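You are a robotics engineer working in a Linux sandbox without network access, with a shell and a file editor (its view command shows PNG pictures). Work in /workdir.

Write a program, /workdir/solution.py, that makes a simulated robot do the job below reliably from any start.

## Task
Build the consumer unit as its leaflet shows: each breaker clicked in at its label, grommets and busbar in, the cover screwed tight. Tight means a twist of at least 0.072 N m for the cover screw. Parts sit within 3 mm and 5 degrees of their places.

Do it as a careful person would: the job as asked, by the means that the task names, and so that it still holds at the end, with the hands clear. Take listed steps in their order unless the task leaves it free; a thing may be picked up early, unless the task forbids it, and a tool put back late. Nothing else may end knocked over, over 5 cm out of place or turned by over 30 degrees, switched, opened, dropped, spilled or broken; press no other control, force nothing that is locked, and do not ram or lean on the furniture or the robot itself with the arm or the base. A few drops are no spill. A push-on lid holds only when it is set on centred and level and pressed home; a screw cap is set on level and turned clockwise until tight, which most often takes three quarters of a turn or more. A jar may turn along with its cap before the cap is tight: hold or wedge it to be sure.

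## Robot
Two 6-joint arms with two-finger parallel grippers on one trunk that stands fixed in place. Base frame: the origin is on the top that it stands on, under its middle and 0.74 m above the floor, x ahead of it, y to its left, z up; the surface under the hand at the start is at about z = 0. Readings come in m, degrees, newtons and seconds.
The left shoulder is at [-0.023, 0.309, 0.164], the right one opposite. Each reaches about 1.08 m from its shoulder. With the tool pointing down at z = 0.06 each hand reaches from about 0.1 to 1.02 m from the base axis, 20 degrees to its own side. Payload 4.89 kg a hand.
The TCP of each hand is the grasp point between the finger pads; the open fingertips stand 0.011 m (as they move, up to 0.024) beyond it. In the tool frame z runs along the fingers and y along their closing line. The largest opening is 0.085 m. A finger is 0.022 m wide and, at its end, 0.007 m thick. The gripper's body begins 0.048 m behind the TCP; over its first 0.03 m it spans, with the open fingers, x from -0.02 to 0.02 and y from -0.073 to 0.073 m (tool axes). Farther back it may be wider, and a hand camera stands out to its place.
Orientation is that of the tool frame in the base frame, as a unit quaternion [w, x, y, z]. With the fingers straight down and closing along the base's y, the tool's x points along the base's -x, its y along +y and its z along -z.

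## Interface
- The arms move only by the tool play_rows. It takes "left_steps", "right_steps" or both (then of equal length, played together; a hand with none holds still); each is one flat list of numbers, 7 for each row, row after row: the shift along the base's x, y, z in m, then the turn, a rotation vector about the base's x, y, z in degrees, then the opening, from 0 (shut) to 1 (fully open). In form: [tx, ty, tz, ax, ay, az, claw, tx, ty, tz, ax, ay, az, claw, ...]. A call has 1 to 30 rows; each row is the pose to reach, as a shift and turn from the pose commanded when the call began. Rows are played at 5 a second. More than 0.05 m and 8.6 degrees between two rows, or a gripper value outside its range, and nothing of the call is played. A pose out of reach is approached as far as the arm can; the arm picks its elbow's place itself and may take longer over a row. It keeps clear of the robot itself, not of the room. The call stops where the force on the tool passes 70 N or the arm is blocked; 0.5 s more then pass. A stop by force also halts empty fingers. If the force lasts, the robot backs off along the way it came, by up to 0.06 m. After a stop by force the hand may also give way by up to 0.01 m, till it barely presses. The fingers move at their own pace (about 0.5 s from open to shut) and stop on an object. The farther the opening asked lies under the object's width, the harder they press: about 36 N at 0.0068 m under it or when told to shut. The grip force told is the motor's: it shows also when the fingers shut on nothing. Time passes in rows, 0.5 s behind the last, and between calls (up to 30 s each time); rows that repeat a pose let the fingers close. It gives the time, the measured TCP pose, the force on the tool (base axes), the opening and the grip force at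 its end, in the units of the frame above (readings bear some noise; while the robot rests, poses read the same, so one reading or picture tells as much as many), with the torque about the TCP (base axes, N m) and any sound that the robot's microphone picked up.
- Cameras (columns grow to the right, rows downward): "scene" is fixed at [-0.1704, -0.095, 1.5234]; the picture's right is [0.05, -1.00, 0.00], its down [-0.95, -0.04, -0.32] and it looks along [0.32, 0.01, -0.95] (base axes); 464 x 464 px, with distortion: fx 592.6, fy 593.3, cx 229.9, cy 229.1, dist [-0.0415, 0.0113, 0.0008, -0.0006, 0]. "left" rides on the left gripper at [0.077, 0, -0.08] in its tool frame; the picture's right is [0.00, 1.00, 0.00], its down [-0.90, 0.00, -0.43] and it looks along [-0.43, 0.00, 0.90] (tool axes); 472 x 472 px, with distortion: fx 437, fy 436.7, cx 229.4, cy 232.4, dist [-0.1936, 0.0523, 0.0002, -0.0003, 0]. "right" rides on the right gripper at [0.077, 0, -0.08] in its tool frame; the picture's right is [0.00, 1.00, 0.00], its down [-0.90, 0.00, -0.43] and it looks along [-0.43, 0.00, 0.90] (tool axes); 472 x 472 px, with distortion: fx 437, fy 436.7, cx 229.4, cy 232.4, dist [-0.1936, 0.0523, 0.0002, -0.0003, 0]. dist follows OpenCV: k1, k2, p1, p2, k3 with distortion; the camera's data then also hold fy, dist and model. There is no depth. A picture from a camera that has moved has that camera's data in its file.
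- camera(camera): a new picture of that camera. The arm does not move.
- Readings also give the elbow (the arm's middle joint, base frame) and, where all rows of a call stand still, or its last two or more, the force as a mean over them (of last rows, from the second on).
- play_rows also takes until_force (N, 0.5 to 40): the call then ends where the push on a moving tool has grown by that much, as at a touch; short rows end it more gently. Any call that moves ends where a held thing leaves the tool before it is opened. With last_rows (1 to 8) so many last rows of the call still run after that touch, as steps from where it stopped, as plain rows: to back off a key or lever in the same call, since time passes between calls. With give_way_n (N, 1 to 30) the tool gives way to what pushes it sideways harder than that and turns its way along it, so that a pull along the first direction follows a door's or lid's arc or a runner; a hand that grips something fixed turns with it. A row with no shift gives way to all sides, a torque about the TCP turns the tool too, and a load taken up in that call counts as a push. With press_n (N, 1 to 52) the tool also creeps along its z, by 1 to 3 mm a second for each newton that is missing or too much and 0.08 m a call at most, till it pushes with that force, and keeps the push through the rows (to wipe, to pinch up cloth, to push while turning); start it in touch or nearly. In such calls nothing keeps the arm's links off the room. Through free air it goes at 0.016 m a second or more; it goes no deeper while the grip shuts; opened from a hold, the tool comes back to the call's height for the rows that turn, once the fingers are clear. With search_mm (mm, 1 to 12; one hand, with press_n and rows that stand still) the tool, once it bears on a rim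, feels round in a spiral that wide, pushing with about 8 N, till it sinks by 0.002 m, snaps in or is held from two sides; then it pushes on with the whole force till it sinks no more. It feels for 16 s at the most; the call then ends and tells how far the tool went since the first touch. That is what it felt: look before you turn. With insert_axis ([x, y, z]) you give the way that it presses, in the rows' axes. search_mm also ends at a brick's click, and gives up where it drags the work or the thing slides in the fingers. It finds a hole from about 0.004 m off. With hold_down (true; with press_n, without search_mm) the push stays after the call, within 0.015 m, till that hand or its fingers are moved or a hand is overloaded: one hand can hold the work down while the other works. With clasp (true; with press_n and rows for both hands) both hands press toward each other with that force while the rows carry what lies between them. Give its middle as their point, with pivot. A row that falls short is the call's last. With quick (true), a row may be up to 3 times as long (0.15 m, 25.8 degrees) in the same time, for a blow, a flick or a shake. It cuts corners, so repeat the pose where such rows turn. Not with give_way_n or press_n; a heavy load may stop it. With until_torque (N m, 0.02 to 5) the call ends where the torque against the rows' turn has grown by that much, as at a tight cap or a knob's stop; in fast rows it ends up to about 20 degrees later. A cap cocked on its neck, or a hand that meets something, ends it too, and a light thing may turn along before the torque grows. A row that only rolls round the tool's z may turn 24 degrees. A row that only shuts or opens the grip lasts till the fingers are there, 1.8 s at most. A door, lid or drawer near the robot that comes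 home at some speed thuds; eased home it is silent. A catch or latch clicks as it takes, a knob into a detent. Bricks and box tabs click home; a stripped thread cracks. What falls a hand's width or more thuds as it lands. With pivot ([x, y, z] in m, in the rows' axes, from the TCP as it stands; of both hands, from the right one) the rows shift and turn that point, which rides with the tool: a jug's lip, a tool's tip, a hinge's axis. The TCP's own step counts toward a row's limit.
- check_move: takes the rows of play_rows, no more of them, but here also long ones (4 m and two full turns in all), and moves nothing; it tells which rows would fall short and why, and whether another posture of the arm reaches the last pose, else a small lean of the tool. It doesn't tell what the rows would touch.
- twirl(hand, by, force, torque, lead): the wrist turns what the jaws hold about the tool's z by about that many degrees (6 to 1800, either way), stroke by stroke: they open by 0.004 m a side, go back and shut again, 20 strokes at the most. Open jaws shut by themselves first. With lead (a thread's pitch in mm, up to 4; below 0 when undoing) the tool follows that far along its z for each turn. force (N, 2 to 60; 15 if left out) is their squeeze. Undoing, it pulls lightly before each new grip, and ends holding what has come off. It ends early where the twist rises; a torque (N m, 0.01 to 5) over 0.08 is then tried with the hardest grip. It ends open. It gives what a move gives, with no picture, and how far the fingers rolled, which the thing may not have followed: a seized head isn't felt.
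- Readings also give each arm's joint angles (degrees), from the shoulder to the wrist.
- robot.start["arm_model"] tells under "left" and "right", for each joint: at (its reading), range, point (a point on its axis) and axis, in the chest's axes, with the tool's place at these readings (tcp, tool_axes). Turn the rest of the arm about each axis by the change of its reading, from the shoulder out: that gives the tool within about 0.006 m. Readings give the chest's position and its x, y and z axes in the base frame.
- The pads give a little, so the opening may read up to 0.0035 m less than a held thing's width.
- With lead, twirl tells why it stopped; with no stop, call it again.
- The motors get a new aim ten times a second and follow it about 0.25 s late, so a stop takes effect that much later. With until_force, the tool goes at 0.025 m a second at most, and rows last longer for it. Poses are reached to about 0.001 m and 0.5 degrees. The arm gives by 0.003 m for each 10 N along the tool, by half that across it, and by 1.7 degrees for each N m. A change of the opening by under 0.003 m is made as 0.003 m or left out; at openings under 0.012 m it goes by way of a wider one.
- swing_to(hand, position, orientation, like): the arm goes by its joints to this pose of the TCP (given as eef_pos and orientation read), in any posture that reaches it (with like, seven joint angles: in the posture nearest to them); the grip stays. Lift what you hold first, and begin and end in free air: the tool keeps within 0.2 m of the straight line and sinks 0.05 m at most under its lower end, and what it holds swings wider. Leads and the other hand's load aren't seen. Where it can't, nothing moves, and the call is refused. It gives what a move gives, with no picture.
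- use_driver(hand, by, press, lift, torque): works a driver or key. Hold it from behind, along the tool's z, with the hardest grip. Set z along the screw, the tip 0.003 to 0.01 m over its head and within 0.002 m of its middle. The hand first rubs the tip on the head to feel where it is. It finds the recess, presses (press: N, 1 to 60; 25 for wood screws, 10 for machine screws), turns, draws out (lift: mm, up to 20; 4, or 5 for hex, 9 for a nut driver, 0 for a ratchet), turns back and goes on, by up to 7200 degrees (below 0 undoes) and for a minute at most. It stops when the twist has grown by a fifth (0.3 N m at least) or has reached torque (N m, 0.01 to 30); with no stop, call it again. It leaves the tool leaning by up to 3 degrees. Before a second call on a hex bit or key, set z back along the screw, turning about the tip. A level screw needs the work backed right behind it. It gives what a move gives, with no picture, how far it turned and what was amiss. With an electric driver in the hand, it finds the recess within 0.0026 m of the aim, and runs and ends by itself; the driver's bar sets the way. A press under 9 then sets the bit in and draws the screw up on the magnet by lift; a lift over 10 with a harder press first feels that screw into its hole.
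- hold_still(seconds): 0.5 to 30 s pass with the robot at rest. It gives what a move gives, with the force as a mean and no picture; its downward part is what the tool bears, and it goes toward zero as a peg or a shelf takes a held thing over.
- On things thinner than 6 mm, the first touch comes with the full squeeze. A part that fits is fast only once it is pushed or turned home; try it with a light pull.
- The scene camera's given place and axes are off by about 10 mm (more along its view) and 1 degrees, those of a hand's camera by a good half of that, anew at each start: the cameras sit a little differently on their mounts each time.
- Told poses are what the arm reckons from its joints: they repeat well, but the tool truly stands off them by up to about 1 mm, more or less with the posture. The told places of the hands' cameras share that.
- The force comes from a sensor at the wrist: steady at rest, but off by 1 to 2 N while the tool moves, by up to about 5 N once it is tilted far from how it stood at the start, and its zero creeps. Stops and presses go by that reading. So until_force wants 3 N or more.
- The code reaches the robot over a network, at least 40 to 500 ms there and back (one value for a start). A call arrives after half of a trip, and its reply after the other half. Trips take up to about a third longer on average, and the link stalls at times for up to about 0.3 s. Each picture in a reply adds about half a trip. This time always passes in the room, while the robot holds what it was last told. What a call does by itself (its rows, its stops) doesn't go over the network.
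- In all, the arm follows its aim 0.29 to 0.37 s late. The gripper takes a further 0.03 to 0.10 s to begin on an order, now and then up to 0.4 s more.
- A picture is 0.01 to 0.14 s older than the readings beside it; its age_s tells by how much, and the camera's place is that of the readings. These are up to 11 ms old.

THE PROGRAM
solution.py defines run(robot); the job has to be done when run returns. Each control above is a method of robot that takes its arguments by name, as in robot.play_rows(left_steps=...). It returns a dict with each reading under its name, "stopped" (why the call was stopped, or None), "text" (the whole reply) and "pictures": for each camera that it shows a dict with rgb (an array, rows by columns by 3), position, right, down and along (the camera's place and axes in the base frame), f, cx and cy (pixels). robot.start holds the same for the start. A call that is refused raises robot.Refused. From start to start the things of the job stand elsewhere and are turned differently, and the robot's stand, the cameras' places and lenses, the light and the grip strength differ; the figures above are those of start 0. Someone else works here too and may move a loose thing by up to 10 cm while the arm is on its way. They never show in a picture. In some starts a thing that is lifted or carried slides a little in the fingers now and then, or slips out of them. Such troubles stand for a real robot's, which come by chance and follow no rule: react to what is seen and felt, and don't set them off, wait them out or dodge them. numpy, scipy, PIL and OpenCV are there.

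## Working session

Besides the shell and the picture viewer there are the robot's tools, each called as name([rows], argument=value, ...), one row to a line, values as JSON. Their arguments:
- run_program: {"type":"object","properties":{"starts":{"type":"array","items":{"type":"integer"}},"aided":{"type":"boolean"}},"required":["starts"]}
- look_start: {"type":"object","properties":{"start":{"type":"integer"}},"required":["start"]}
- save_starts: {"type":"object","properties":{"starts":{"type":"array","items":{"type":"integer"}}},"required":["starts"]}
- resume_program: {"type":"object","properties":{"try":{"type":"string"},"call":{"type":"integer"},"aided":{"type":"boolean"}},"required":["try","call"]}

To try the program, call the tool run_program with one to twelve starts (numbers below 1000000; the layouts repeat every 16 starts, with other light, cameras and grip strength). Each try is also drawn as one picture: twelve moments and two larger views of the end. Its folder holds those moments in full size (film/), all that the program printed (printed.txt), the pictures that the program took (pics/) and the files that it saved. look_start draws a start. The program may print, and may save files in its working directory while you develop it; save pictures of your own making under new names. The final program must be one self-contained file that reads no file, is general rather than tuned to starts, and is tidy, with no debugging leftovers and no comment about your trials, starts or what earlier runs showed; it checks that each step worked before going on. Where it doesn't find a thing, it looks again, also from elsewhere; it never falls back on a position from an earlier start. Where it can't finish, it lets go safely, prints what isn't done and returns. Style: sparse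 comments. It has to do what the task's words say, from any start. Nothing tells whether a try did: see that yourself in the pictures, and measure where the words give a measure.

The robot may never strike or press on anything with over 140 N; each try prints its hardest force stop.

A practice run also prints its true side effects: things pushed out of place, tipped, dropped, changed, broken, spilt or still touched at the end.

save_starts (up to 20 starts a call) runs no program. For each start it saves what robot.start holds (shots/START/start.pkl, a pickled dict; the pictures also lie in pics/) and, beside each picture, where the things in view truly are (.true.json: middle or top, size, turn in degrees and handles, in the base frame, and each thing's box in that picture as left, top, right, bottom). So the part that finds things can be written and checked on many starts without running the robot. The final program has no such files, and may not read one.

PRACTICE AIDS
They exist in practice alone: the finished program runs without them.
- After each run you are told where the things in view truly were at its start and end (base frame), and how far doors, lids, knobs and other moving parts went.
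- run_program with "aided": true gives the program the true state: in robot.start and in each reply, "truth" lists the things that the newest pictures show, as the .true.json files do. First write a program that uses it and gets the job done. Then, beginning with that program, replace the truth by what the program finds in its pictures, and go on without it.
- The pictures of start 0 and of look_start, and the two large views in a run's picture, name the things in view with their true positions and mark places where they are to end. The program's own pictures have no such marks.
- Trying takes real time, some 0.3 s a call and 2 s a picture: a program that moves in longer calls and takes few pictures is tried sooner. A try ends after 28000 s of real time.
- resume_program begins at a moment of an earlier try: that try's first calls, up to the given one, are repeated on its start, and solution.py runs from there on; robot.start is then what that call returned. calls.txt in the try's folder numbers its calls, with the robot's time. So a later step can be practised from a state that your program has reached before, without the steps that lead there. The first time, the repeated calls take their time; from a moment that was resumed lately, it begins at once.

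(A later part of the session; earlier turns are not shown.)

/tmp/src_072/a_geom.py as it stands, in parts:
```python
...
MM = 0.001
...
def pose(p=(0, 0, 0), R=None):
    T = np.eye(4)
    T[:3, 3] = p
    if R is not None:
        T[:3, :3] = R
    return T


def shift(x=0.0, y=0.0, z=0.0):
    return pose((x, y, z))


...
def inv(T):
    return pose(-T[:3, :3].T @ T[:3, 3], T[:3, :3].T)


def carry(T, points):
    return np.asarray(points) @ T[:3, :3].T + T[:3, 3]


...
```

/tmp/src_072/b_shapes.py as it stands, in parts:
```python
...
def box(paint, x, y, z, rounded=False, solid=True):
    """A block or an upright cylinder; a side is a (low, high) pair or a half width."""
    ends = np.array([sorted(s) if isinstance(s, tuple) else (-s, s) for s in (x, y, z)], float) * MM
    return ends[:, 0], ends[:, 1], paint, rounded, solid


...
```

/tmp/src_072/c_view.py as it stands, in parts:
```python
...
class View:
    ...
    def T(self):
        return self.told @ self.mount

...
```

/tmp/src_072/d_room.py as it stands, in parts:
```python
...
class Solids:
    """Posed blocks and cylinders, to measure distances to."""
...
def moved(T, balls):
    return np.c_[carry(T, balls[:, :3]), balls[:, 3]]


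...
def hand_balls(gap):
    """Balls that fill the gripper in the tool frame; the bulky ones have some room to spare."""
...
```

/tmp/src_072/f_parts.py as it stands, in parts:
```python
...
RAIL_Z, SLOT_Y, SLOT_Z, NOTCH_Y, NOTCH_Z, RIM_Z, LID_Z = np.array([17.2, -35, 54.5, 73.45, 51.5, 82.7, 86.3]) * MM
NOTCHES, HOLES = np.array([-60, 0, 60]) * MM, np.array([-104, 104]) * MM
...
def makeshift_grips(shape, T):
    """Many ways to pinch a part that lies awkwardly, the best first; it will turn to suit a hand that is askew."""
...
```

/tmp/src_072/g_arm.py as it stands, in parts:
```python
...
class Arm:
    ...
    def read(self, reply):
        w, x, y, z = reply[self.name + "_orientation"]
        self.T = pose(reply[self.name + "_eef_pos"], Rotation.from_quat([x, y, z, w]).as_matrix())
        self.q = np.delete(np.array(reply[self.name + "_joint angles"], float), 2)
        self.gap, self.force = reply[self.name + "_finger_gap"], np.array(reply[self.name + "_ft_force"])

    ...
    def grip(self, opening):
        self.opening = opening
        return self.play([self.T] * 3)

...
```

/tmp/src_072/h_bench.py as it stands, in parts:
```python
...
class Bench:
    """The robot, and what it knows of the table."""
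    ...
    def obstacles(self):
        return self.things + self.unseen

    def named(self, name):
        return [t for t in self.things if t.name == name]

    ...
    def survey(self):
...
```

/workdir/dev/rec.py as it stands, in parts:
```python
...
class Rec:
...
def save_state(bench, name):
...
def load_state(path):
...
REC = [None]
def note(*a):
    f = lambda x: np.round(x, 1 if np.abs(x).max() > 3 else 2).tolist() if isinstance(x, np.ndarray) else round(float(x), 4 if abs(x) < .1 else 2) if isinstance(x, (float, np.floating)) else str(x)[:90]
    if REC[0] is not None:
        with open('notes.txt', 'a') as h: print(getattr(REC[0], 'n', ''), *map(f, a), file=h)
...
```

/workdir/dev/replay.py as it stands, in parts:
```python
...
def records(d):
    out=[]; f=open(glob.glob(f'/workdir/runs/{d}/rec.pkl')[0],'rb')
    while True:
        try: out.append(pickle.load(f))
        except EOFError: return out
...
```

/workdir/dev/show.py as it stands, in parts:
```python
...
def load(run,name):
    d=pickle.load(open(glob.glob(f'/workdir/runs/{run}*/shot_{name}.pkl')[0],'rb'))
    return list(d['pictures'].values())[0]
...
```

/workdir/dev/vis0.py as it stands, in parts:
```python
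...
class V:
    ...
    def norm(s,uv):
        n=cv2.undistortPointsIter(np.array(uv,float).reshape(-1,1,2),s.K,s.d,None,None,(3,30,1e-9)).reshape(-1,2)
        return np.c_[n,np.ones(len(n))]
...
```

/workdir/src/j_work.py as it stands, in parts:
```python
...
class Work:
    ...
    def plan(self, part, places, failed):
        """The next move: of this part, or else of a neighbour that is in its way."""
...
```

View /workdir/runs/072_start262/film.png

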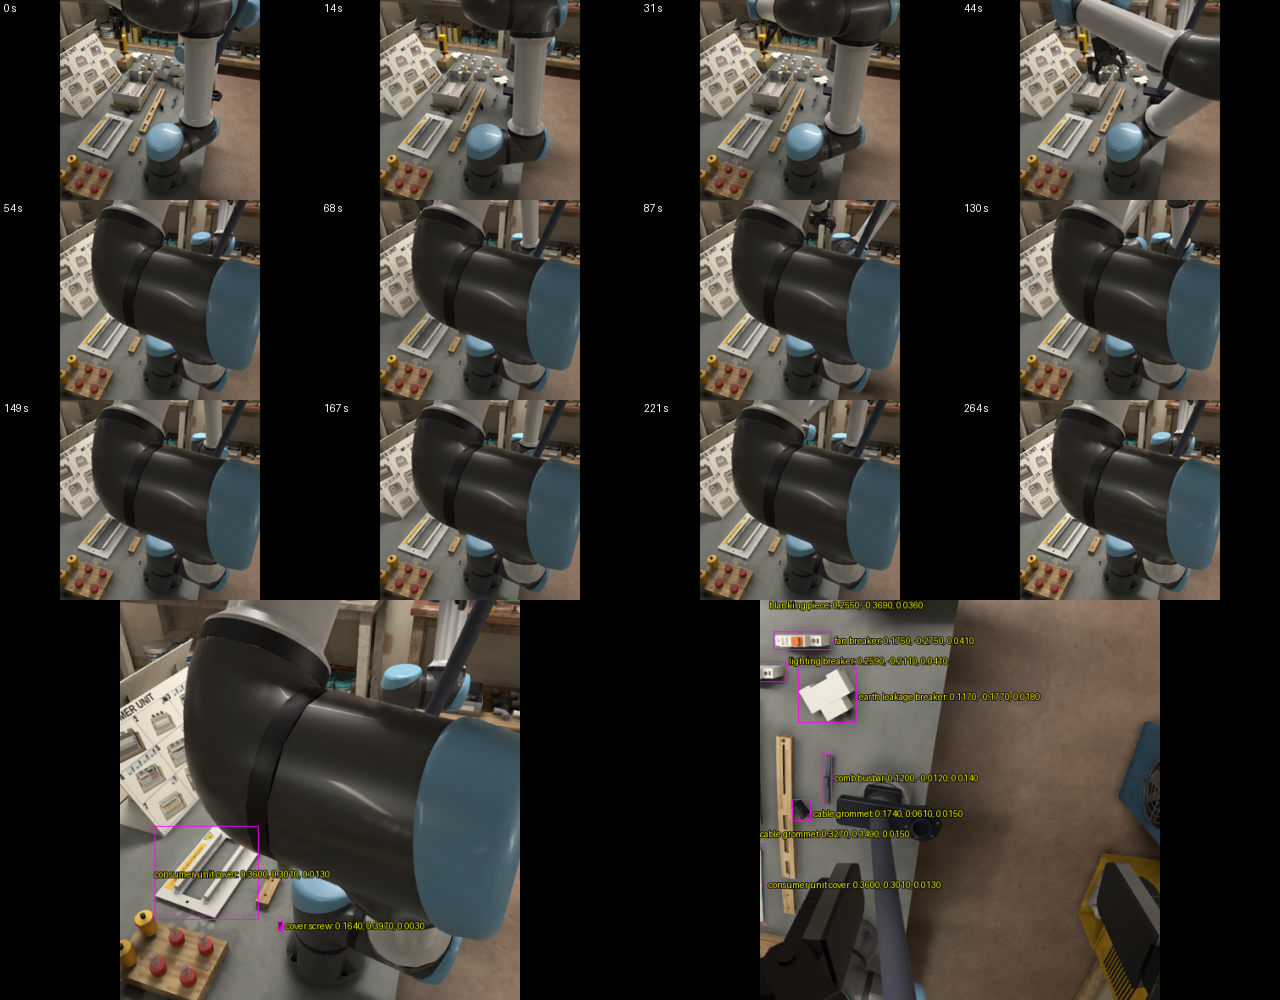

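```bash
cd /workdir; python3 - <<'E'
import cv2,numpy as np,glob
ims=[]
for c in (73,81,86,89,91,93,97,103,105,107):
    im=cv2.imread(glob.glob(f'runs/072_start262/pics/{c:03d}_*.png')[0]); im=cv2.resize(im,(400,400),interpolation=cv2.INTER_AREA); cv2.putText(im,str(c),(5,20),0,.6,(0,255,255),2); ims.append(im)
ims+= [np.zeros_like(ims[0])]*2
cv2.imwrite('v/a.png',np.vstack([np.hstack(ims[i:i+4]) for i in (0,4,8)]))
E
cat src/i_plan.py
```

```text
# ---------------------------------------------------------------- choosing a hand and a grip

CARRY_Z = 0.112


def approach(tool):
    """The pose from which the hand comes in along its fingers."""
    return tool @ shift(z=-max(0.08, (0.13 - tool[2, 3]) / max(-tool[2, 2], 0.5)))


def hoist(shape, T, tool):
    """The tool pose that takes a part at T clear of all that stands on the table."""
    if shape is SCREW and T[2, 3] < 0.02:
        return approach(tool)
    return shift(z=max(0.025, CARRY_Z - carry(T, shape.corners)[:, 2].min())) @ tool


class Move:
    """Taking a part with this arm and grip to a target: a pose on the table, or at last one in the box's frame."""

    def __init__(self, cost, arm, grip, target, final):
        self.cost, self.arm, self.grip, self.target, self.final = cost, arm, grip, target, final


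# Least clearances, to the room and to the robot. The hand's model has room to spare, so the last ones may still do.
ROOMY, SETTING, USUAL, TIGHT = (0.008, 0.008), (0.005, 0.004), (0.002, 0.001), (0.0005, 0.001)
SQUEEZE, BOLD = (0.0003, -0.003), (-0.006, -0.008)
STEEP, RUBBING = 0.45, 20


def is_at(T, goal):
    far, angle = apart(T, goal)
    return far < 0.0025 and angle < 3


def downward(grip, T):
    return -(T @ grip.T)[2, 2]


class Planner:
    def __init__(self, bench, part, without=()):
        self.bench, self.part, self.without, self.spaces = bench, part, [part, *without], {}
        self.holds = list(itertools.product(bench.arms, part.kind.grips))

    def space(self, arm, gap):
        if (arm, gap) not in self.spaces:
            self.spaces[arm, gap] = arm.space(gap, without=self.without)
        return self.spaces[arm, gap]

    def cost(self, arm, grip, T, margins=USUAL):
        """How awkward it is to take or leave the part at T like this; infinite where it can't be done."""
        tool = T @ grip.T
        if tool[2, 2] > -0.05 or moved(tool, hand_balls(grip.width - 0.002))[:, 2].min() < 0.0003:
            return np.inf
        if self.space(arm, grip.opening).of_hand(tool) < margins[0]:
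            return np.inf
        if self.space(arm, grip.opening).room.gaps(moved(tool, jaw_balls(grip.width, grip.opening))).min() < -0.0008:
            return np.inf
        top = hoist(self.part.shape, T, tool)
        way = [arm.chain.ik(P, margin=5) for P in (tool, blend(tool, top, 0.025 / apart(tool, top)[0]), top, approach(tool))]
        if any(q is None or q[2] < 18 or not 14 < q[4] < 166 for q in way) or np.ptp(way, axis=0).max() > 70:
            return np.inf
        gaps = np.inf
        for q in way:
            gaps = np.minimum(gaps, self.space(arm, grip.opening).gaps(q))
            if (gaps < [*margins, 0]).any():
                return np.inf
        if min(self.space(arm, grip.opening).of_hand(P) for end in (top, approach(tool)) for P in line(tool, end, 0.015)) < margins[0]:
            return np.inf
        cut_off = not all(self.space(arm, grip.opening).swings_to(q) for q in way[2:])
        if cut_off and margins > USUAL:
            return np.inf
        stretch = 3 * cut_off + max(0, 40 - way[0][2]) / 40 + 0.3 * np.linalg.norm(tool[:3, 3] - arm.chain.base)
        rubs = self.space(arm, grip.width).of_hand(tool) < min(0.0003, margins[0])
        tightness = max(0, 1 - min(gaps[0], gaps[1] + 0.003) / 0.01) + np.maximum(-gaps[:2], 0) @ [500, 1000]
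        return tightness + grip.cost + stretch + RUBBING * rubs

    def options(self, T, holds, margins):
        costs = [(self.cost(arm, grip, T, margins), arm, grip) for arm, grip in holds]
        return sorted((c for c in costs if c[0] < np.inf), key=lambda c: c[0])

    def endings(self, places, holds=None, margins=TIGHT):
        """The ways to put the part in one of these places."""
        holds = holds or [hold for hold in self.holds if hold[1].final]
        goals = [place @ turn(rz(360 * k / self.part.ways)) for place in places for k in range(self.part.ways)]
        moves = [Move(cost, arm, grip, goal, True) for goal in goals
                 for cost, arm, grip in self.options(self.bench.box.T @ goal, holds, margins)]
        return [move for move in moves if move.cost < RUBBING] or moves

    def rests(self):
        """The part's ways to lie, beginning with the present one."""
        rests = self.part.kind.rests
        rests = rests + [rest @ HALF_TURN for rest in rests if abs(rest[2, 2]) < 0.1]
        present = max(rests, key=lambda rest: rest[2, :3] @ self.part.T[2, :3])
        return [present] + [rest for rest in rests if rest is not present]

    def spots(self, rest):
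        """Free places on the table, the handiest first."""
        bench, shape = self.bench, self.part.shape
        (_, low), (_, high) = bench.area
        points = np.array(list(itertools.product(np.arange(0.12, 0.56, 0.02), np.arange(low + 0.12, high - 0.12, 0.02), [0.004])))
        specks = [Thing("speck", SCREW, pose(p)) for p in bench.specks + bench.shunned]
        solids = Solids([t for t in bench.obstacles() + bench.stands + specks if t is not self.part])
        free = solids.gaps(np.c_[points, np.zeros(len(points))])
        way = np.linalg.norm(points - self.part.middle, axis=1) + np.linalg.norm(points - bench.box.middle, axis=1)
        rest, tried = pose(-carry(rest, shape.centre) * [1, 1, 0]) @ rest, []
        for k in np.argsort(0.15 * way - np.minimum(free, 0.09)):
            if free[k] > 0.02 and all(np.linalg.norm(points[k] - p) > 0.035 for p in tried):
                tried.append(points[k])
                places = [pose(points[k] * [1, 1, 0], rz(yaw)) @ rest for yaw in range(0, 360, 30)]
                yield [T for T in places if solids.gaps(moved(T, part_balls(shape))).min() > 0.012]

    def landings(self, rest, onward):
        """Spot by spot, the free places from which one of the onward holds, if any are given, can take the part again."""
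        holds = [hold for hold in onward or () if downward(hold[1], rest) > STEEP]
        for places in itertools.islice(filter(None, self.spots(rest)), 30 if holds or onward is None else 0):
            yield [T for T in places if onward is None or any(self.cost(*hold, T, ROOMY) < np.inf for hold in holds)]

    def to_table(self, rest, starts, onward=None):
        """A move to the handiest landing with one of the starts, one of the best if it can be."""
        starts = [start for start in starts if downward(start[2], rest) > STEEP][:16]
        good = sum(start[0] < starts[0][0] + 2.5 for start in starts)
        for some in filter(None, (starts[:good], starts[good:])):
            for places in self.landings(rest, onward):
                moves = [Move(first + cost - downward(grip, T), arm, grip, T, False) for T in places
                         for first, arm, grip in some for cost in [self.cost(arm, grip, T, SETTING)] if cost < np.inf]
                if moves:
                    return min(moves, key=lambda m: m.cost)
        return None

    def feeders(self, onward):
        """The holds that can lay the part down for one of the onward holds."""
        found = []
        for rest in self.rests():
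            places = [T for spot in self.landings(rest, onward) for T in spot]
            found += [hold for hold in self.holds if hold not in found and downward(hold[1], rest) > STEEP
                      and any(self.cost(*hold, T, SETTING) < np.inf for T in places)]
        return found

    def starts(self, margins, failed=()):
        options = self.options(self.part.T, self.holds, margins)
        return [option for option in options if option[1:] not in failed] or [o for o in options if failed.count(o[1:]) < 3]

    def rescue(self, failed):
        """A move to the table by a makeshift grip; the part lands on one of its faces, topples onto one, or stays as it is."""
        part, room = self.part, Solids([t for t in self.bench.obstacles() if t is not self.part])
        fitting = (grip for grip in makeshift_grips(part.shape, part.T)
                   if room.gaps(moved(part.T @ grip.T, hand_balls(grip.opening))).min() > SQUEEZE[0]
                   and not any((np.array(apart(grip.T, tried.T)) < [0.008, 14]).all() for _, tried in failed))
        starts = (start for grip in fitting for start in self.options(part.T, [(arm, grip) for arm in self.bench.arms], SQUEEZE))
        starts = sorted(itertools.islice(starts, 60), key=lambda start: start[0])
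        rests = [rest for rest in self.rests() if any(downward(grip, rest) > STEEP for grip in part.kind.grips)]
        ups = [part.T[2, :3] + share * rest[2, :3] for share in (1.5, 0.7) for rest in rests]
        tipped = [resting(part.shape, aiming(up, X + 0.1 * Y).T) for up in ups if np.linalg.norm(up) > 1]
        aims = list(itertools.product(([hold for hold in self.holds if hold[1].final], self.holds), rests))
        aims += [(None, rest) for rest in rests + tipped + [resting(part.shape, part.T[:3, :3])]]
        self.bench.shunned.append(part.middle)
        return next(filter(None, (self.to_table(rest, starts, onward) for onward, rest in aims)), None)

    def lay_down(self, margins):
        """A move that takes a screw that stands on its head and leaves it on its side."""
        holds, tipped = list(itertools.product(self.bench.arms, shank_grips())), pose(0.0055 * Z, ry(-80)) @ SCREW_ON_HEAD
        places = [self.part.T @ turn(rz(yaw)) for yaw in range(0, 360, 30)]
        self.part.T = min(places, key=lambda T: min(self.cost(*hold, T, margins) for hold in holds))
        return self.to_table(tipped, self.options(self.part.T, holds, margins))

    def next_move(self, places, margins, failed=()):
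        """Straight to one of the places if one grip will do, else to the table, nearer to such a grip."""
        if self.part.shape is SCREW and self.part.T[2, 2] < -0.9:
            return self.lay_down(margins)
        starts, endings = self.starts(margins, failed), self.endings(places) or self.endings(places, margins=margins)
        endings = [end for end in endings if is_at(self.part.T, self.bench.box.T @ end.target)] or endings
        direct = [Move(cost + end.cost, arm, grip, end.target, True)
                  for cost, arm, grip in starts for end in endings if end.arm is arm and end.grip is grip]
        if direct or not starts or self.part.name == "driver":
            return min(direct, key=lambda m: m.cost, default=None)
        onward = list(dict.fromkeys((end.arm, end.grip) for end in endings))
        for level in range(3):
            onward = self.feeders(onward) if level else onward
            for rest in self.rests():
                if move := self.to_table(rest, starts, onward):
                    return move
        return None
```

View /workdir/v/a.png

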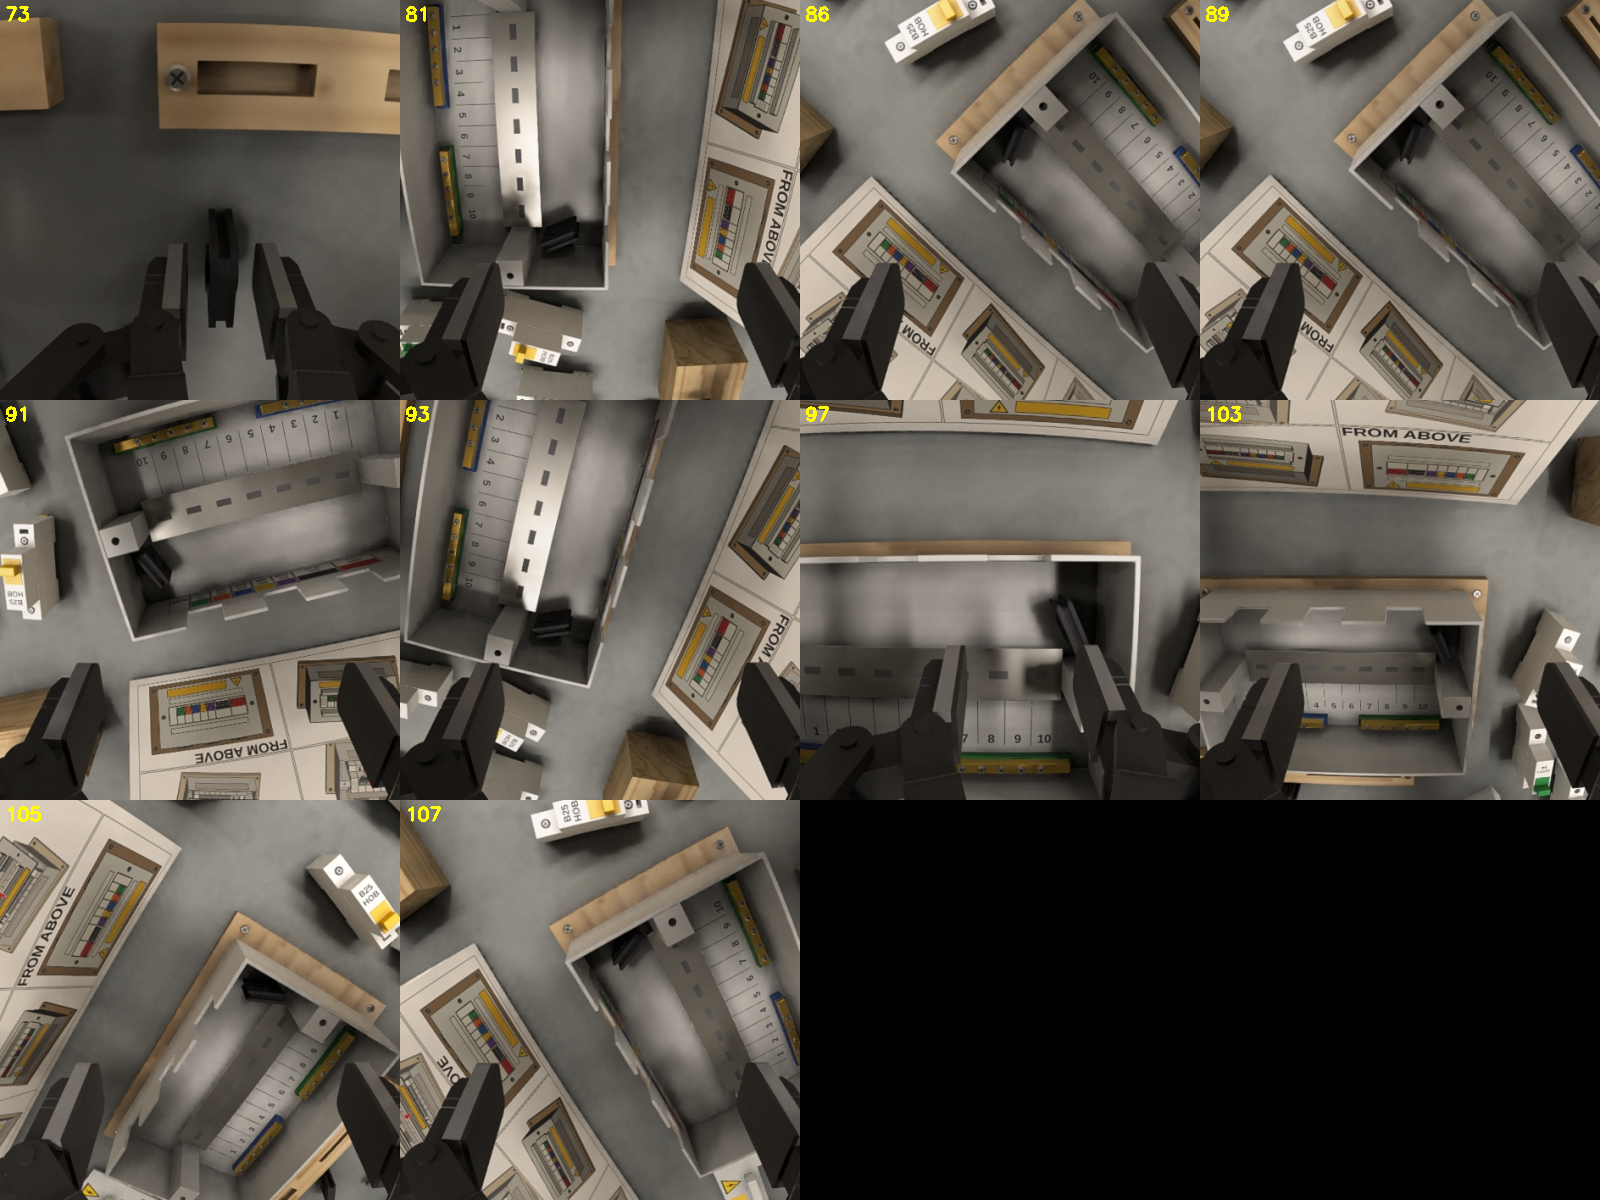

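save_starts(starts=[262])

```text
shots/262: start.pkl, pics/000_scene.true.json, pics/000_right.true.json, pics/000_left.true.json
```

```bash
cd /workdir; cat > dev/x262.py <<'E'
def run(robot):
    r = REC[0] = Rec(robot, 74); now = r.start
    r.start = pickle.load(open('/workdir/shots/262/start.pkl', 'rb'))
    b = Bench(r)
    for a in b.arms: a.read(now); a.opening = a.gap
    search = Bench.search
    def hinted(self, part, origin=None):
        part.T = self.box.T @ shift(0.09, 0.045, 0.05); search(self, part, origin)
    Bench.search = hinted
    b.survey(); Bench.search = search
    save_state(b, '00')
    for t in b.named('grommet'): note('grommet', (inv(b.box.T) @ t.T)[:3, 3] / MM, t.middle)
E
dev/mk.sh dev/x262.py; sed -n 1,110p src/d_room.py; sed -n 125,153p src/b_shapes.py
```

```text
# ---------------------------------------------------------------- clearances

class Solids:
    """Posed blocks and cylinders, to measure distances to."""

    def __init__(self, things):
        rows = [(t.T[:3, :3], carry(t.T, t.shape.mid[k]), t.shape.half[k], t.shape.round[k])
                for t in things for k in np.flatnonzero(t.shape.solid)]
        R, mid, self.half, self.round = (np.array(c) for c in zip(*rows))
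        self.axes = np.concatenate(R, 1)
        self.offset = np.einsum("mij,mi->mj", R, mid).ravel()

    def gaps(self, balls):
        d = np.abs(balls[:, :3] @ self.axes - self.offset).reshape(len(balls), -1, 3)
        d[:, self.round, 0] = np.hypot(d[:, self.round, 0], d[:, self.round, 1])
        d[:, self.round, 1] = 0
        d -= self.half
        out = np.maximum(d, 0)
        return (np.sqrt((out * out).sum(-1)) + np.minimum(d.max(-1), 0)).min(1) - balls[:, 3]


def moved(T, balls):
    return np.c_[carry(T, balls[:, :3]), balls[:, 3]]


@functools.lru_cache(256)
def hand_balls(gap):
    """Balls that fill the gripper in the tool frame; the bulky ones have some room to spare."""
    tip, g = tip_reach(gap) / MM, gap / 2 / MM
    balls = [(0, 0, -105, 42), (0, 0, -140, 45), (83, 0, -92, 23), (58, 0, -103, 12),
             (-43, 0, -81, 21), (-43, 0, -99, 21), (0, 0, -67, 22)]
    for s in (-1, 1):
        balls += [(x, s * (g + 3.6), tip - z, 3.6) for x in (-7.4, 0, 7.4) for z in (3.6, 11, 18, 26, 34)]
        balls += [(x, s * (g + y), tip, 0) for x in (-11, 11) for y in (0, 7.2)]
        balls += [(0, s * (g + 7), tip - z, 7.5) for z in (13, 22, 31)]
        balls += [(x, s * (g + y), tip - z, 10) for x in (-10, 10) for y, z in ((8, 49), (20, 48))]
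        balls += [(x, s * (g + 8 - t * (g - 5)), tip - 49 - t * (tip + 32), 9) for x in (-11, 11) for t in (0.25, 0.5)]
        balls += [(0, s * 24, -72, 23), (0, s * 56, -68, 18), (0, s * (36 + 0.6 * g), tip - 66, 17)]
    return np.array(balls) * MM


@functools.lru_cache(256)
def jaw_balls(width, opening):
    """Points in the room that the pads sweep as they shut, and in the middle of that between them."""
    ys = np.arange(MM - opening / 2, opening / 2, MM)
    return np.array([(s * (0.008 if abs(y) > width / 2 + MM else 0.003), y, tip_reach(width) - z, 0)
                     for s in (-1, 1) for y in ys for z in (0.003, 0.018, 0.033)])


@functools.lru_cache(64)
def part_balls(shape):
    """Small balls along the edges of a carried part."""
    P = shape.outline(shape.centre + X)[0]
    _, first = np.unique(np.round(P / 0.008), axis=0, return_index=True)
    P = np.r_[P[first], shape.corners] if not shape.round[shape.solid].any() else P[::2]
    return np.c_[P, np.zeros(len(P))]


def overlaps(thing, others):
    def depth(a, b):
        return -Solids([b]).gaps(moved(a.T, np.r_[part_balls(a.shape), [[*a.shape.centre, 0]]])).min()

    return any(max(depth(thing, other), depth(other, thing)) > 0.003 for other in others)


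def finger_shape(gap):
    tip, g = tip_reach(gap) / MM, gap / 2 / MM
    pieces = []
    for s in (-1, 1):
        pieces += [box("black", 11.8, (s * (g - 0.7), s * (g + 8.5)), (tip - 39, tip + 0.8)),
                   box("black", 9, (s * g, s * (g + 15)), (tip - 39, tip - 3)),
                   box("black", 20, (s * (g - 2), s * (g + 32)), (-70, tip - 34))]
    return Shape(pieces, 1000)


def tube(r, length):
    return Shape([rod("grey", 0, 0, r, (0, length))], 1000)


FLANGE = tube(76, 30)
FOOT = Shape([rod("grey", 0, 0, 76, (0, 95), solid=False), rod("grey", 0, 0, 77, (37, 95)), rod("grey", 0, 0, 62, (37, 232))], 1000)
HOUSING, UPPER_TUBE, ELBOW, FORE_TUBE = tube(63, 150), tube(52, 425), tube(60, 270), tube(44, 392)
WRIST_TUBE, KNUCKLE = tube(42, 250), tube(42, 160)
GRIPPER = Shape([rod("grey", 0, 0, 42, (-300, -78)), box("grey", 21, 74, (-90, 25)),
                 box("grey", (-57, 102), 20, (-112, -70))], 1000)
MAST = [Thing("mast", Shape([rod("grey", 0, 0, 48, (0, 80)), box("grey", (-100, 68), 28, (80, 104))], 1000), pose()),
        Thing("mast", Shape([rod("grey", 0, 0, 18, (0, 700)), rod("grey", 0, 0, 110, (700, 1100))], 1000), pose((0, 0, 0.1), ry(-14)))]
SELF_MARGIN = 0.016


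def arm_things(chain, q):
    """The links, from the base to the hand."""
    T, side, shoulder, elbow, wrist, out = chain.frames(q)
    across = aiming(side, Z)
    links = [(FOOT, pose(chain.base)), (HOUSING, pose(shoulder + 0.062 * side, across)),
             (UPPER_TUBE, pose(shoulder + 0.138 * side, aiming(elbow - shoulder, side))),
             (FORE_TUBE, pose(elbow + 0.007 * side, aiming(wrist - elbow, side))),
             (ELBOW, pose(elbow - 0.058 * side, across)), (WRIST_TUBE, pose(wrist - 0.06 * side, across)),
             (KNUCKLE, pose(wrist + SIDE * side - 0.055 * out, aiming(out, side))), (GRIPPER, T)]
    return [Thing("arm", shape, place) for shape, place in links]


def arm_balls(chain, q):
    """The tool pose, and balls along the upper arm, the forearm and the wrist."""
    T, side, shoulder, elbow, wrist, out = chain.frames(q)
    knuckle, top = wrist + SIDE * side, T[:3, 3] - HAND * T[:3, 2]

    def row(a, b, n, r):
    return Shape(pieces)


def base_shape():
    far = (72, 74.9)
    pieces = [box("wood", 135.8, 84.9, (0, 11.3)), box("white", 115.9, 74.9, (11.3, 14.2)),
              box("white", 115.9, (-74.9, -72), (14.2, 82)), box("white", 115.9, far, (14.2, 54)),
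              box("steel", 90.3, 17.3, (14.2, 21.7))]
    for s in (-1, 1):
        pieces += [box("white", (s * 113, s * 115.9), 74.9, (14.2, 82)),
                   box("white", (s * 90.3, s * 115.9), 10, (14.2, 82)), spot("black", s * 104, 0, 2.5, 82),
                   box("white", (s * 14.1, s * 45.9), far, (54, 82)),
                   box("white", (s * 74.1, s * 115.9), far, (54, 82)),
                   box("green" if s > 0 else "blue", (s * 18, s * 98.5), (-69, -57), (14.2, 21)),
                   box("wood", (s * 19, s * 97.5), (-67, -59), (21, 28.5))]
    pieces += [patch("grey", (k * 25 - 6, k * 25 + 6), 2.5, 21.7) for k in range(-3, 4)]
    return Shape(pieces, 6)


def cover_shape():
    pieces = []
    for s in (-1, 1):
        pieces += [box("white", 115.9, (s * 23.3, s * 74.8), (0, 2.6)),
                   box("white", (s * 90.7, s * 115.9), 23.3, (0, 2.6)),
                   box("white", 86.9, (s * 31.4, s * 42.5), (2.6, 17.8)), spot("black", s * 104, 0, 2.9, 2.6)]
    return Shape(pieces + [patch("yellow", (-52, 92), (-68.9, -49), 2.6)], 6)


BASE, COVER = base_shape(), cover_shape()
```

resume_program(try="072_start262", call=74, aided=true)

```text
start 262: the program ran to its end; ended at 513 s after 129 calls; force stops 0; side effects: none; picture: runs/074_start262/film.png
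truly, at the start (base frame, m): comb busbar middle [0.12, -0.012, 0.014], turned 89.0 degrees; cable grommet middle [0.327, 0.149, 0.015], turned 155.0 degrees; cable grommet middle [0.174, 0.061, 0.015], turned -52.0 degrees; consumer unit cover middle [0.36, 0.301, 0.013], turned 86.0 degrees; main switch middle [0.508, -0.409, 0.018], turned -46.0 degrees; earth leakage breaker middle [0.117, -0.177, 0.018], turned 95.0 degrees; oven breaker middle [0.377, -0.308, 0.041], turned -97.0 degrees; hob breaker middle [0.366, -0.209, 0.041], turned -107.0 degrees; socket breaker middle [0.379, -0.36, 0.041], turned -96.0 degrees; fan breaker middle [0.175, -0.275, 0.041], turned -84.0 degrees; lighting breaker middle [0.259, -0.211, 0.041], turned -85.0 degrees; blanking piece middle [0.255, -0.369, 0.036], turned -103.0 degrees; cover screw middle [0.164, 0.397, 0.003], turned 156.0 degrees; electric cross screwdriver middle [0.531, -0.278, 0.159], turned -89.0 degrees; way bar (green end pushed in: it drives in; red: o middle [0.526, -0.278, 0.108], slid to 0.005 (shut -0.005, open 0.005); consumer unit leaflet middle [0.613, 0.033, 0.133], turned -93.0 degrees
truly, at the end (base frame, m): comb busbar middle [0.12, -0.012, 0.014], turned 89.0 degrees; cable grommet middle [0.39, -0.106, 0.032], turned 16.0 degrees; cable grommet middle [0.327, 0.149, 0.015], turned 155.0 degrees; cable grommet middle [0.174, 0.061, 0.015], turned -52.0 degrees; consumer unit cover middle [0.36, 0.301, 0.013], turned 86.0 degrees; earth leakage breaker middle [0.117, -0.177, 0.018], turned 95.0 degrees; oven breaker middle [0.377, -0.308, 0.041], turned -97.0 degrees; hob breaker middle [0.366, -0.209, 0.041], turned -107.0 degrees; socket breaker middle [0.379, -0.36, 0.041], turned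 -96.0 degrees; fan breaker middle [0.175, -0.275, 0.041], turned -84.0 degrees; lighting breaker middle [0.259, -0.211, 0.041], turned -85.0 degrees; blanking piece middle [0.255, -0.369, 0.036], turned -103.0 degrees; cover screw middle [0.164, 0.397, 0.003], turned 156.0 degrees; electric cross screwdriver middle [0.531, -0.278, 0.159], turned -89.0 degrees; way bar (green end pushed in: it drives in; red: o middle [0.526, -0.278, 0.108], slid to 0.005 (shut -0.005, open 0.005); electric cross screwdriver shaft middle [0.532, -0.278, 0.055], turned to 0.0 degrees (shut 0.0, open 360.0)
truly, parts that move: way bar (green end pushed in: it drives in; red: o slides from -5 (shut) to 5 (open) mm: 5 at the start, 5 to 5 on the way, 5 at the end; electric cross screwdriver shaft turns from 0 (shut) to 360 (open) degrees: 0 at the start, 0 to 0 on the way, 0 at the end
```

```bash
cd /workdir/dev; export OMP_NUM_THREADS=1 OPENBLAS_NUM_THREADS=1; tail -4 ../runs/074_start262/notes.txt; cat > t_262.py <<'E'
from replay import *
np.set_printoptions(precision=3,suppress=True,linewidth=160)
b=load_state(glob.glob('/workdir/runs/074_start262/state_00*')[0])
R=records('074_start262')
print([t for t in R[-1][2]['truth'] if 'grommet' in t['name']][0])
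g=min(b.named('grommet'),key=lambda t:np.linalg.norm(t.middle-b.box.middle))
print(inv(b.box.T)@g.T, carry(inv(b.box.T),g.middle)/MM, b.box.T)
room=Solids([t for t in b.obstacles() if t is not g]); t0=time.time()
G=list(makeshift_grips(g.shape,g.T)); print(len(G),time.time()-t0)
gaps=np.array([room.gaps(moved(g.T@h.T,hand_balls(h.opening))).min() for h in G])
for k in np.argsort(-gaps)[:25]:
    h=G[k]; T=inv(b.box.T)@g.T@h.T; gp=room.gaps(moved(g.T@h.T,hand_balls(h.opening)))
    print(round(gaps[k]/MM,1),h.width,round(h.opening,3),round(h.cost,1),T[:3,3]/MM,'z',T[:3,2],'y',T[:3,1],'ball',hand_balls(h.opening)[gp.argmin()]/MM)
print([(m,(gaps>m*MM).sum()) for m in (2,0.3,-1,-2,-4,-6)])
E
python3 t_262.py; grep -n "def tip_reach" -A6 ../src/*.py; sed -n 110,203p ../src/d_room.py
```

```text
203 search 6 [] [0.39, -0.11, 0.03] [1.0, -0.0, -0.0]
203 grommet [-76.0, -181.1, -0.6] [0.17, 0.06, 0.02]
203 grommet [-163.9, -27.6, -0.5] [0.33, 0.15, 0.02]
203 grommet [85.8, 49.5, 31.2] [0.39, -0.11, 0.03]
{'name': 'cable grommet', 'centre': [0.39, -0.106, 0.032], 'size': [0.034, 0.009, 0.031], 'yaw': 16.0, 'tilt': 90, 'foot_top_z': [0.015, 0.049]}
[[ 0.001 -0.915  0.403  0.086]
 [-0.003 -0.403 -0.915  0.05 ]
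 [ 1.    -0.001 -0.003  0.031]
 [ 0.     0.     0.     1.   ]] [91.839 35.726 31.144] [[-0.001  1.    -0.     0.355]
 [-1.    -0.001 -0.001 -0.015]
 [-0.001  0.     1.     0.001]
 [ 0.     0.     0.     1.   ]]
22288 3.1028082370758057
6.4 0.009 0.016 5.4 [82.696 43.721 68.796] z [ 0.19   0.086 -0.978] y [0.895 0.394 0.208] ball [-10.     28.    -23.355  10.   ]
6.4 0.009 0.016 5.4 [82.696 43.721 68.796] z [ 0.19   0.086 -0.978] y [-0.895 -0.394 -0.208] ball [ 10.    -28.    -23.355  10.   ]
4.7 0.009 0.016 5.1 [85.113 38.23  68.781] z [ 0.19   0.086 -0.978] y [-0.895 -0.394 -0.208] ball [  0.    -15.     11.645   7.5  ]
4.7 0.009 0.016 5.1 [85.113 38.23  68.781] z [ 0.19   0.086 -0.978] y [0.895 0.394 0.208] ball [ 0.    15.    11.645  7.5  ]
4.6 0.009 0.016 5.9 [80.278 49.213 68.812] z [ 0.19   0.086 -0.978] y [-0.895 -0.394 -0.208] ball [-11.    -15.2    24.645   0.   ]
4.6 0.009 0.016 5.9 [80.278 49.213 68.812] z [ 0.19   0.086 -0.978] y [0.895 0.394 0.208] ball [11.    15.2   24.645  0.   ]
4.6 0.009 0.016 5.1 [82.695 43.726 66.796] z [ 0.19   0.086 -0.978] y [0.895 0.394 0.208] ball [-10.     28.    -23.355  10.   ]
4.6 0.009 0.016 5.1 [82.695 43.726 66.796] z [ 0.19   0.086 -0.978] y [-0.895 -0.394 -0.208] ball [ 10.    -28.    -23.355  10.   ]
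4.3 0.009 0.016 5.6 [80.277 49.218 66.812] z [ 0.19   0.086 -0.978] y [-0.895 -0.394 -0.208] ball [-10.    -28.    -23.355  10.   ]
4.3 0.009 0.016 5.6 [80.277 49.218 66.812] z [ 0.19   0.086 -0.978] y [0.895 0.394 0.208] ball [ 10.     28.    -23.355  10.   ]
4.2 0.009 0.016 6.9 [84.072 40.591 71.501] z [ 0.292 -0.145 -0.945] y [-0.874 -0.443 -0.201] ball [ 11.    -15.2    24.645   0.   ]
4.2 0.009 0.016 6.9 [84.072 40.591 71.501] z [ 0.292 -0.145 -0.945] y [0.874 0.443 0.201] ball [-11.     15.2    24.645   0.   ]
4.0 0.009 0.016 5.7 [84.28  40.123 69.568] z [ 0.292 -0.145 -0.945] y [0.874 0.443 0.201] ball [-11.     15.2    24.645   0.   ]
4.0 0.009 0.016 5.7 [84.28  40.123 69.568] z [ 0.292 -0.145 -0.945] y [-0.874 -0.443 -0.201] ball [ 11.    -15.2    24.645   0.   ]
3.8 0.009 0.016 4.9 [85.112 38.235 66.781] z [ 0.19   0.086 -0.978] y [-0.895 -0.394 -0.208] ball [ 10.    -28.    -23.355  10.   ]
3.8 0.009 0.016 4.9 [85.112 38.235 66.781] z [ 0.19   0.086 -0.978] y [0.895 0.394 0.208] ball [-10.     28.    -23.355  10.   ]
3.8 0.009 0.016 6.4 [85.191 38.051 70.728] z [ 0.088  0.318 -0.944] y [0.917 0.344 0.201] ball [-10.     28.    -23.355  10.   ]
3.8 0.009 0.016 6.4 [85.191 38.051 70.728] z [ 0.088  0.318 -0.944] y [-0.917 -0.344 -0.201] ball [ 10.    -28.    -23.355  10.   ]
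3.7 0.009 0.016 6.5 [82.647 43.83  70.366] z [ 0.088  0.318 -0.944] y [-0.917 -0.344 -0.201] ball [ 10.    -28.    -23.355  10.   ]
3.7 0.009 0.016 6.5 [82.647 43.83  70.366] z [ 0.088  0.318 -0.944] y [0.917 0.344 0.201] ball [-10.     28.    -23.355  10.   ]
3.4 0.03 0.052 7.8 [106.833  42.232  64.188] z [-0.237 -0.102 -0.966] y [-0.877  0.451  0.168] ball [-10.     34.    -28.136  10.   ]
3.4 0.03 0.052 7.8 [106.833  42.232  64.188] z [-0.237 -0.102 -0.966] y [ 0.877 -0.451 -0.168] ball [ 10.    -34.    -28.136  10.   ]
3.2 0.009 0.016 6.4 [81.736 45.9   69.963] z [ 0.292 -0.145 -0.945] y [-0.874 -0.443 -0.201] ball [-10.    -28.    -23.355  10.   ]
3.2 0.009 0.016 6.4 [81.736 45.9   69.963] z [ 0.292 -0.145 -0.945] y [0.874 0.443 0.201] ball [ 10.     28.    -23.355  10.   ]
3.1 0.009 0.023 7.4 [81.336 47.576 69.514] z [ 0.308 -0.213 -0.927] y [0.95  0.123 0.287] ball [ 0.    18.5   11.382  7.5  ]
[(2, np.int64(55)), (0.3, np.int64(149)), (-1, np.int64(334)), (-2, np.int64(496)), (-4, np.int64(1187)), (-6, np.int64(2611))]
../src/a_geom.py:111:def tip_reach(gap):
../src/a_geom.py-112-    """How far the fingertips stand beyond the TCP at this opening."""
../src/a_geom.py-113-    return math.sqrt(0.0567 ** 2 - (gap / 2 - 0.0055) ** 2) - 0.032
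../src/a_geom.py-114-
../src/a_geom.py-115-
../src/a_geom.py-116-class Chain:
../src/a_geom.py-117-    """Kinematics of one arm; the right one is the left one mirrored."""
    def row(a, b, n, r):
        return np.c_[a + np.linspace(0, 1, n)[:, None] * (b - a), np.full(n, r)]

    heel = shoulder - 0.03 * unit(elbow - shoulder)
    upper = [row(shoulder + 0.1 * side, shoulder + 0.175 * side, 3, 0.066), row(heel + 0.138 * side, elbow + 0.138 * side, 9, 0.062),
             row(elbow - 0.02 * side, elbow + 0.17 * side, 4, 0.07)]
    fore = row(elbow, wrist, 9, 0.052)
    joints = [row(wrist - 0.025 * side, knuckle, 5, 0.05), row(knuckle - 0.025 * out, top, 4, 0.05),
              row(top - 0.025 * T[:3, 2], top + 0.07 * T[:3, 2], 4, 0.05)]
    return T, np.concatenate(upper), fore, np.concatenate(joints)


class Space:
    """Tells how clear of the room and of the robot a posture of one arm is."""

    def __init__(self, chain, things, other_arm, stalls, gap, load=None, floor=0.0):
        self.chain, self.stalls, self.floor = chain, stalls, floor
        self.room, self.robot = Solids(things), Solids(other_arm + MAST)
        self.hand = hand_balls(gap) if load is None else np.r_[hand_balls(gap), load]
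        self.knuckles = (np.abs(self.hand[:, 1]) > gap / 2 + 0.012) & (self.hand[:, 3] > 0.009)

    def of_hand(self, T):
        return self.room.gaps(moved(T, self.hand)).min()

    def swings_to(self, q):
        """Whether the shoulder passes over all that stands near it as the arm swings out to this posture."""
        upper = [arm_balls(self.chain, np.r_[first, q[1:]])[1] for first in np.arange(q[0], max(q[0], 0) + 1, 8)]
        return self.room.gaps(np.concatenate(upper)).min() > 0.002

    def gaps(self, q):
        """To the room, to the robot itself, and down to the floor level."""
        T, upper, fore, wrist = arm_balls(self.chain, q)
        hand, own = moved(T, self.hand), arm_things(self.chain, q)
        balls = np.r_[hand, wrist, fore, upper]
        bulk = np.where(balls[:, 3] > 0.015, 0.007, 0)
        bulk[:len(hand)] -= 0.011 * self.knuckles
        n, m = len(hand) + len(wrist), len(balls) - len(upper)
        robot = min((self.robot.gaps(balls) + bulk).min(), (Solids(own[:3]).gaps(balls[:n]) + bulk[:n]).min(),
                    Solids(own[3:4]).gaps(hand).min() + 0.007)
        robot = min([robot - SELF_MARGIN] + [effort(q, stall) - 0.04 for stall in self.stalls])
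        balls[len(hand):len(hand) + 5, 3] += 0.014
        balls[n:m, 3] += 0.014
        room = self.room.gaps(balls)
        room[m:] *= 6  # the upper arm's way is known closely, and it can't be lifted
        return np.array([room.min(), robot, (balls[:m, 2] - balls[:m, 3]).min() - self.floor])


LEVERS = np.radians([0.6, 0.6, 0.5, 0.3, 0.27, 0.12])
WAY_MARGINS = np.array([0.018, 0.008, 0.0])


def effort(a, b):
    """Roughly how far the hand goes between two postures."""
    return np.linalg.norm((a - b) * LEVERS, axis=-1)


def route(space, start, goal, margins, rounds=500):
    """Postures that lead from start to goal; near its ends the way may be as tight as they are."""
    ends = [(q, np.minimum(space.gaps(q) - 0.001, margins)) for q in (start, goal)]

    def fits(q):
        need = np.min([margins] + [gaps + 0.2 * max(0, effort(q, end) - 0.15) for end, gaps in ends], 0)
        return (space.gaps(q) >= need).all()

    def free(a, b):
        n = math.ceil(effort(a, b) / 0.02)
        return all(fits(a + (b - a) * k / n) for k in sorted(range(1, n + 1), key=lambda k: -(k & -k)))

    def shorten(way):
        if len(way) < 3:
            return way
        far = next(k for k in range(len(way) - 1, 0, -1) if k == 1 or free(way[0], way[k]))
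        return way[:1] + shorten(way[far:])

    if free(start, goal):
        return [start, goal]
    for rise in (0.04, 0.1, 0.2):
        way = [start, *(space.chain.ik(shift(z=rise) @ space.chain.fk(q)) for q in (start, goal)), goal]
        if all(q is not None for q in way) and all(free(a, b) for a, b in zip(way, way[1:])):
            return shorten(way)
    rng, trees = np.random.default_rng(1), [[[start]], [[goal]]]
    for k in range(rounds):
        aim = start + rng.random(6) * (goal - start) + rng.normal(size=6) * (15 + k / 8) * [1, 0.6, 0.8, 0.8, 0.6, 1.5]
        aim = np.clip(aim, space.chain.limits[:, 0] + 5, space.chain.limits[:, 1] - 5)
        aim[4] = np.clip(aim[4], 8, 165)
        for side, longest in ((k % 2, 0.25), (1 - k % 2, np.inf)):
            branch = min(trees[side], key=lambda way: effort(way[-1], aim))
            aim = branch[-1] + (aim - branch[-1]) * min(1, longest / max(effort(branch[-1], aim), 1e-9))
            if not free(branch[-1], aim):
                break
            trees[side].append(branch + [aim])
        else:
            return shorten(trees[0][-1] + trees[1][-1][-2::-1])
    return None
```

```bash
cd /workdir/dev; export OMP_NUM_THREADS=1 OPENBLAS_NUM_THREADS=1; cat ../runs/072_start262/pics/097_right.json | head -c 900; echo; cat > t_262b.py <<'E'
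from replay import *
import json
np.set_printoptions(precision=3,suppress=True,linewidth=160)
b=load_state(glob.glob('/workdir/runs/074_start262/state_00*')[0])
g=min(b.named('grommet'),key=lambda t:np.linalg.norm(t.middle-b.box.middle))
places=[shift(x, NOTCH_Y, NOTCH_Z) for x in NOTCHES]
w=Work(b); failed=[]
for i in range(4):
    t0=time.time()
    try: thing,m=w.plan(g,places,failed)
    except Trouble as e: print(e); break
    T=inv(b.box.T)@g.T@m.grip.T
    print(thing.name,m.arm.name,m.final,round(m.cost,2),m.grip.width,m.grip.opening,m.grip in g.kind.grips,T[:3,3]/MM,'z',T[:3,2],'y',T[:3,1],round(time.time()-t0))
    failed.append((m.arm,m.grip))
a=b.arms[1]
for k in (97,100):
    for f in glob.glob(f'/workdir/runs/072_start262/pics/{k:03d}_right.json'):
        p=json.load(open(f)); C=pose(p['position'],np.c_[p['right'],p['down'],p['along']]); T=inv(b.box.T)@C@inv(a.lens); print(k,T[:3,3]/MM,T[:3,2],T[:3,1])
E
python3 t_262b.py; ls ../runs/072_start262/pics | grep -v json | tail -14 | tr '\n' ' '; sed -n 1,60p ../src/c_view.py
```

```text
{"position": [0.4268, -0.0775, 0.2355], "right": [-0.0054, -0.9997, -0.0224], "down": [-0.9945, 0.0031, 0.1046], "along": [-0.1045, 0.0229, -0.9943], "f": 437.0, "cx": 229.4, "cy": 232.4, "fy": 436.7, "dist": [-0.1936, 0.0523, 0.0002, -0.0003, 0], "model": "radial", "age_s": 0.047}
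grommet right False 7.44 0.009 0.016 False [89.807 40.294 69.322] z [-0.001  0.003 -1.   ] y [-0.915 -0.403 -0.001] 17
grommet left False 7.56 0.009 0.016 False [89.807 40.294 69.322] z [-0.001  0.003 -1.   ] y [0.915 0.403 0.001] 18
grommet right False 9.06 0.009 0.016 False [84.972 51.277 69.354] z [-0.001  0.003 -1.   ] y [-0.915 -0.403 -0.001] 19
grommet left False 9.17 0.009 0.016 False [84.972 51.277 69.354] z [-0.001  0.003 -1.   ] y [0.915 0.403 0.001] 20
97 [ 60.295  26.374 133.994] [-0.018  0.335 -0.942] [ 1.    -0.003 -0.021]
064_right.png 067_right.png 070_right.png 073_right.png 081_right.png 084_right.png 086_right.png 089_right.png 091_right.png 093_right.png 097_right.png 103_right.png 105_right.png 107_right.png 

# ---------------------------------------------------------------- pictures and pose fitting

class View:
    """One picture. mount is the correction of the told camera pose, shared by a hand's pictures."""

    def __init__(self, picture, mount, hides=()):
        self.rgb = cv2.GaussianBlur(np.asarray(picture["rgb"], np.float32), (0, 0), 0.6)
        self.f = np.array([picture["f"], picture.get("fy", picture["f"])])
        self.c = np.array([picture["cx"], picture["cy"]])
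        self.dist = np.array(picture.get("dist", np.zeros(5)), float)
        u, _, vt = np.linalg.svd(np.c_[picture["right"], picture["down"], picture["along"]])
        self.told = pose(picture["position"], u @ vt)
        self.mount, self.hides = mount, list(hides)
        self.size = np.array(self.rgb.shape[1::-1])
        slopes = np.linalg.norm(self.rgb[:, 2:] - self.rgb[:, :-2], axis=2) / 2
        self.grain = 0.4 + float(np.percentile(slopes, 35))
        self.usual = np.median(self.rgb[::6, ::6], (0, 1))

    @property
    def T(self):
        return self.told @ self.mount

    def project(self, points):
        T = self.T
        c = (points - T[:3, 3]) @ T[:3, :3]
        depth = np.maximum(c[..., 2], 1e-4)
        x, y = np.clip(c[..., 0] / depth, -1.1, 1.1), np.clip(c[..., 1] / depth, -1.1, 1.1)
        k1, k2, p1, p2, k3 = self.dist
        r = x * x + y * y
        s = 1 + r * (k1 + r * (k2 + r * k3))
        bent = np.stack([x * s + 2 * p1 * x * y + p2 * (r + 2 * x * x),
                         y * s + 2 * p2 * x * y + p1 * (r + 2 * y * y)], -1)
        return bent * self.f + self.c

    def rays(self, uv):
        flat = cv2.undistortPoints(((uv - self.c) / self.f).reshape(-1, 1, 2), np.eye(3), self.dist).reshape(-1, 2)
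        return unit(np.c_[flat, np.ones(len(flat))]) @ self.T[:3, :3].T

    def sample(self, uv):
        uv = np.asarray(uv, np.float32).reshape(len(uv), -1, 2)
        return cv2.remap(self.rgb, uv, None, cv2.INTER_LINEAR, borderMode=cv2.BORDER_REPLICATE)

    def frames(self, points):
        """Whether the patch that these points span reaches into the picture."""
        uv = self.project(points)
        return bool((uv.max(0) > 0).all() and (uv.min(0) < self.size).all())

    def sees(self, points, others=(), border=4):
        uv = self.project(points)
        free = ((uv > border) & (uv < self.size - 1 - border)).all(1)
        free[free] = in_sight(self.T[:3, 3], points[free], [*self.hides, *others])
        return free


def in_sight(eye, points, things):
    free = np.ones(len(points), bool)
    for thing in things:
        if not free.any():
```

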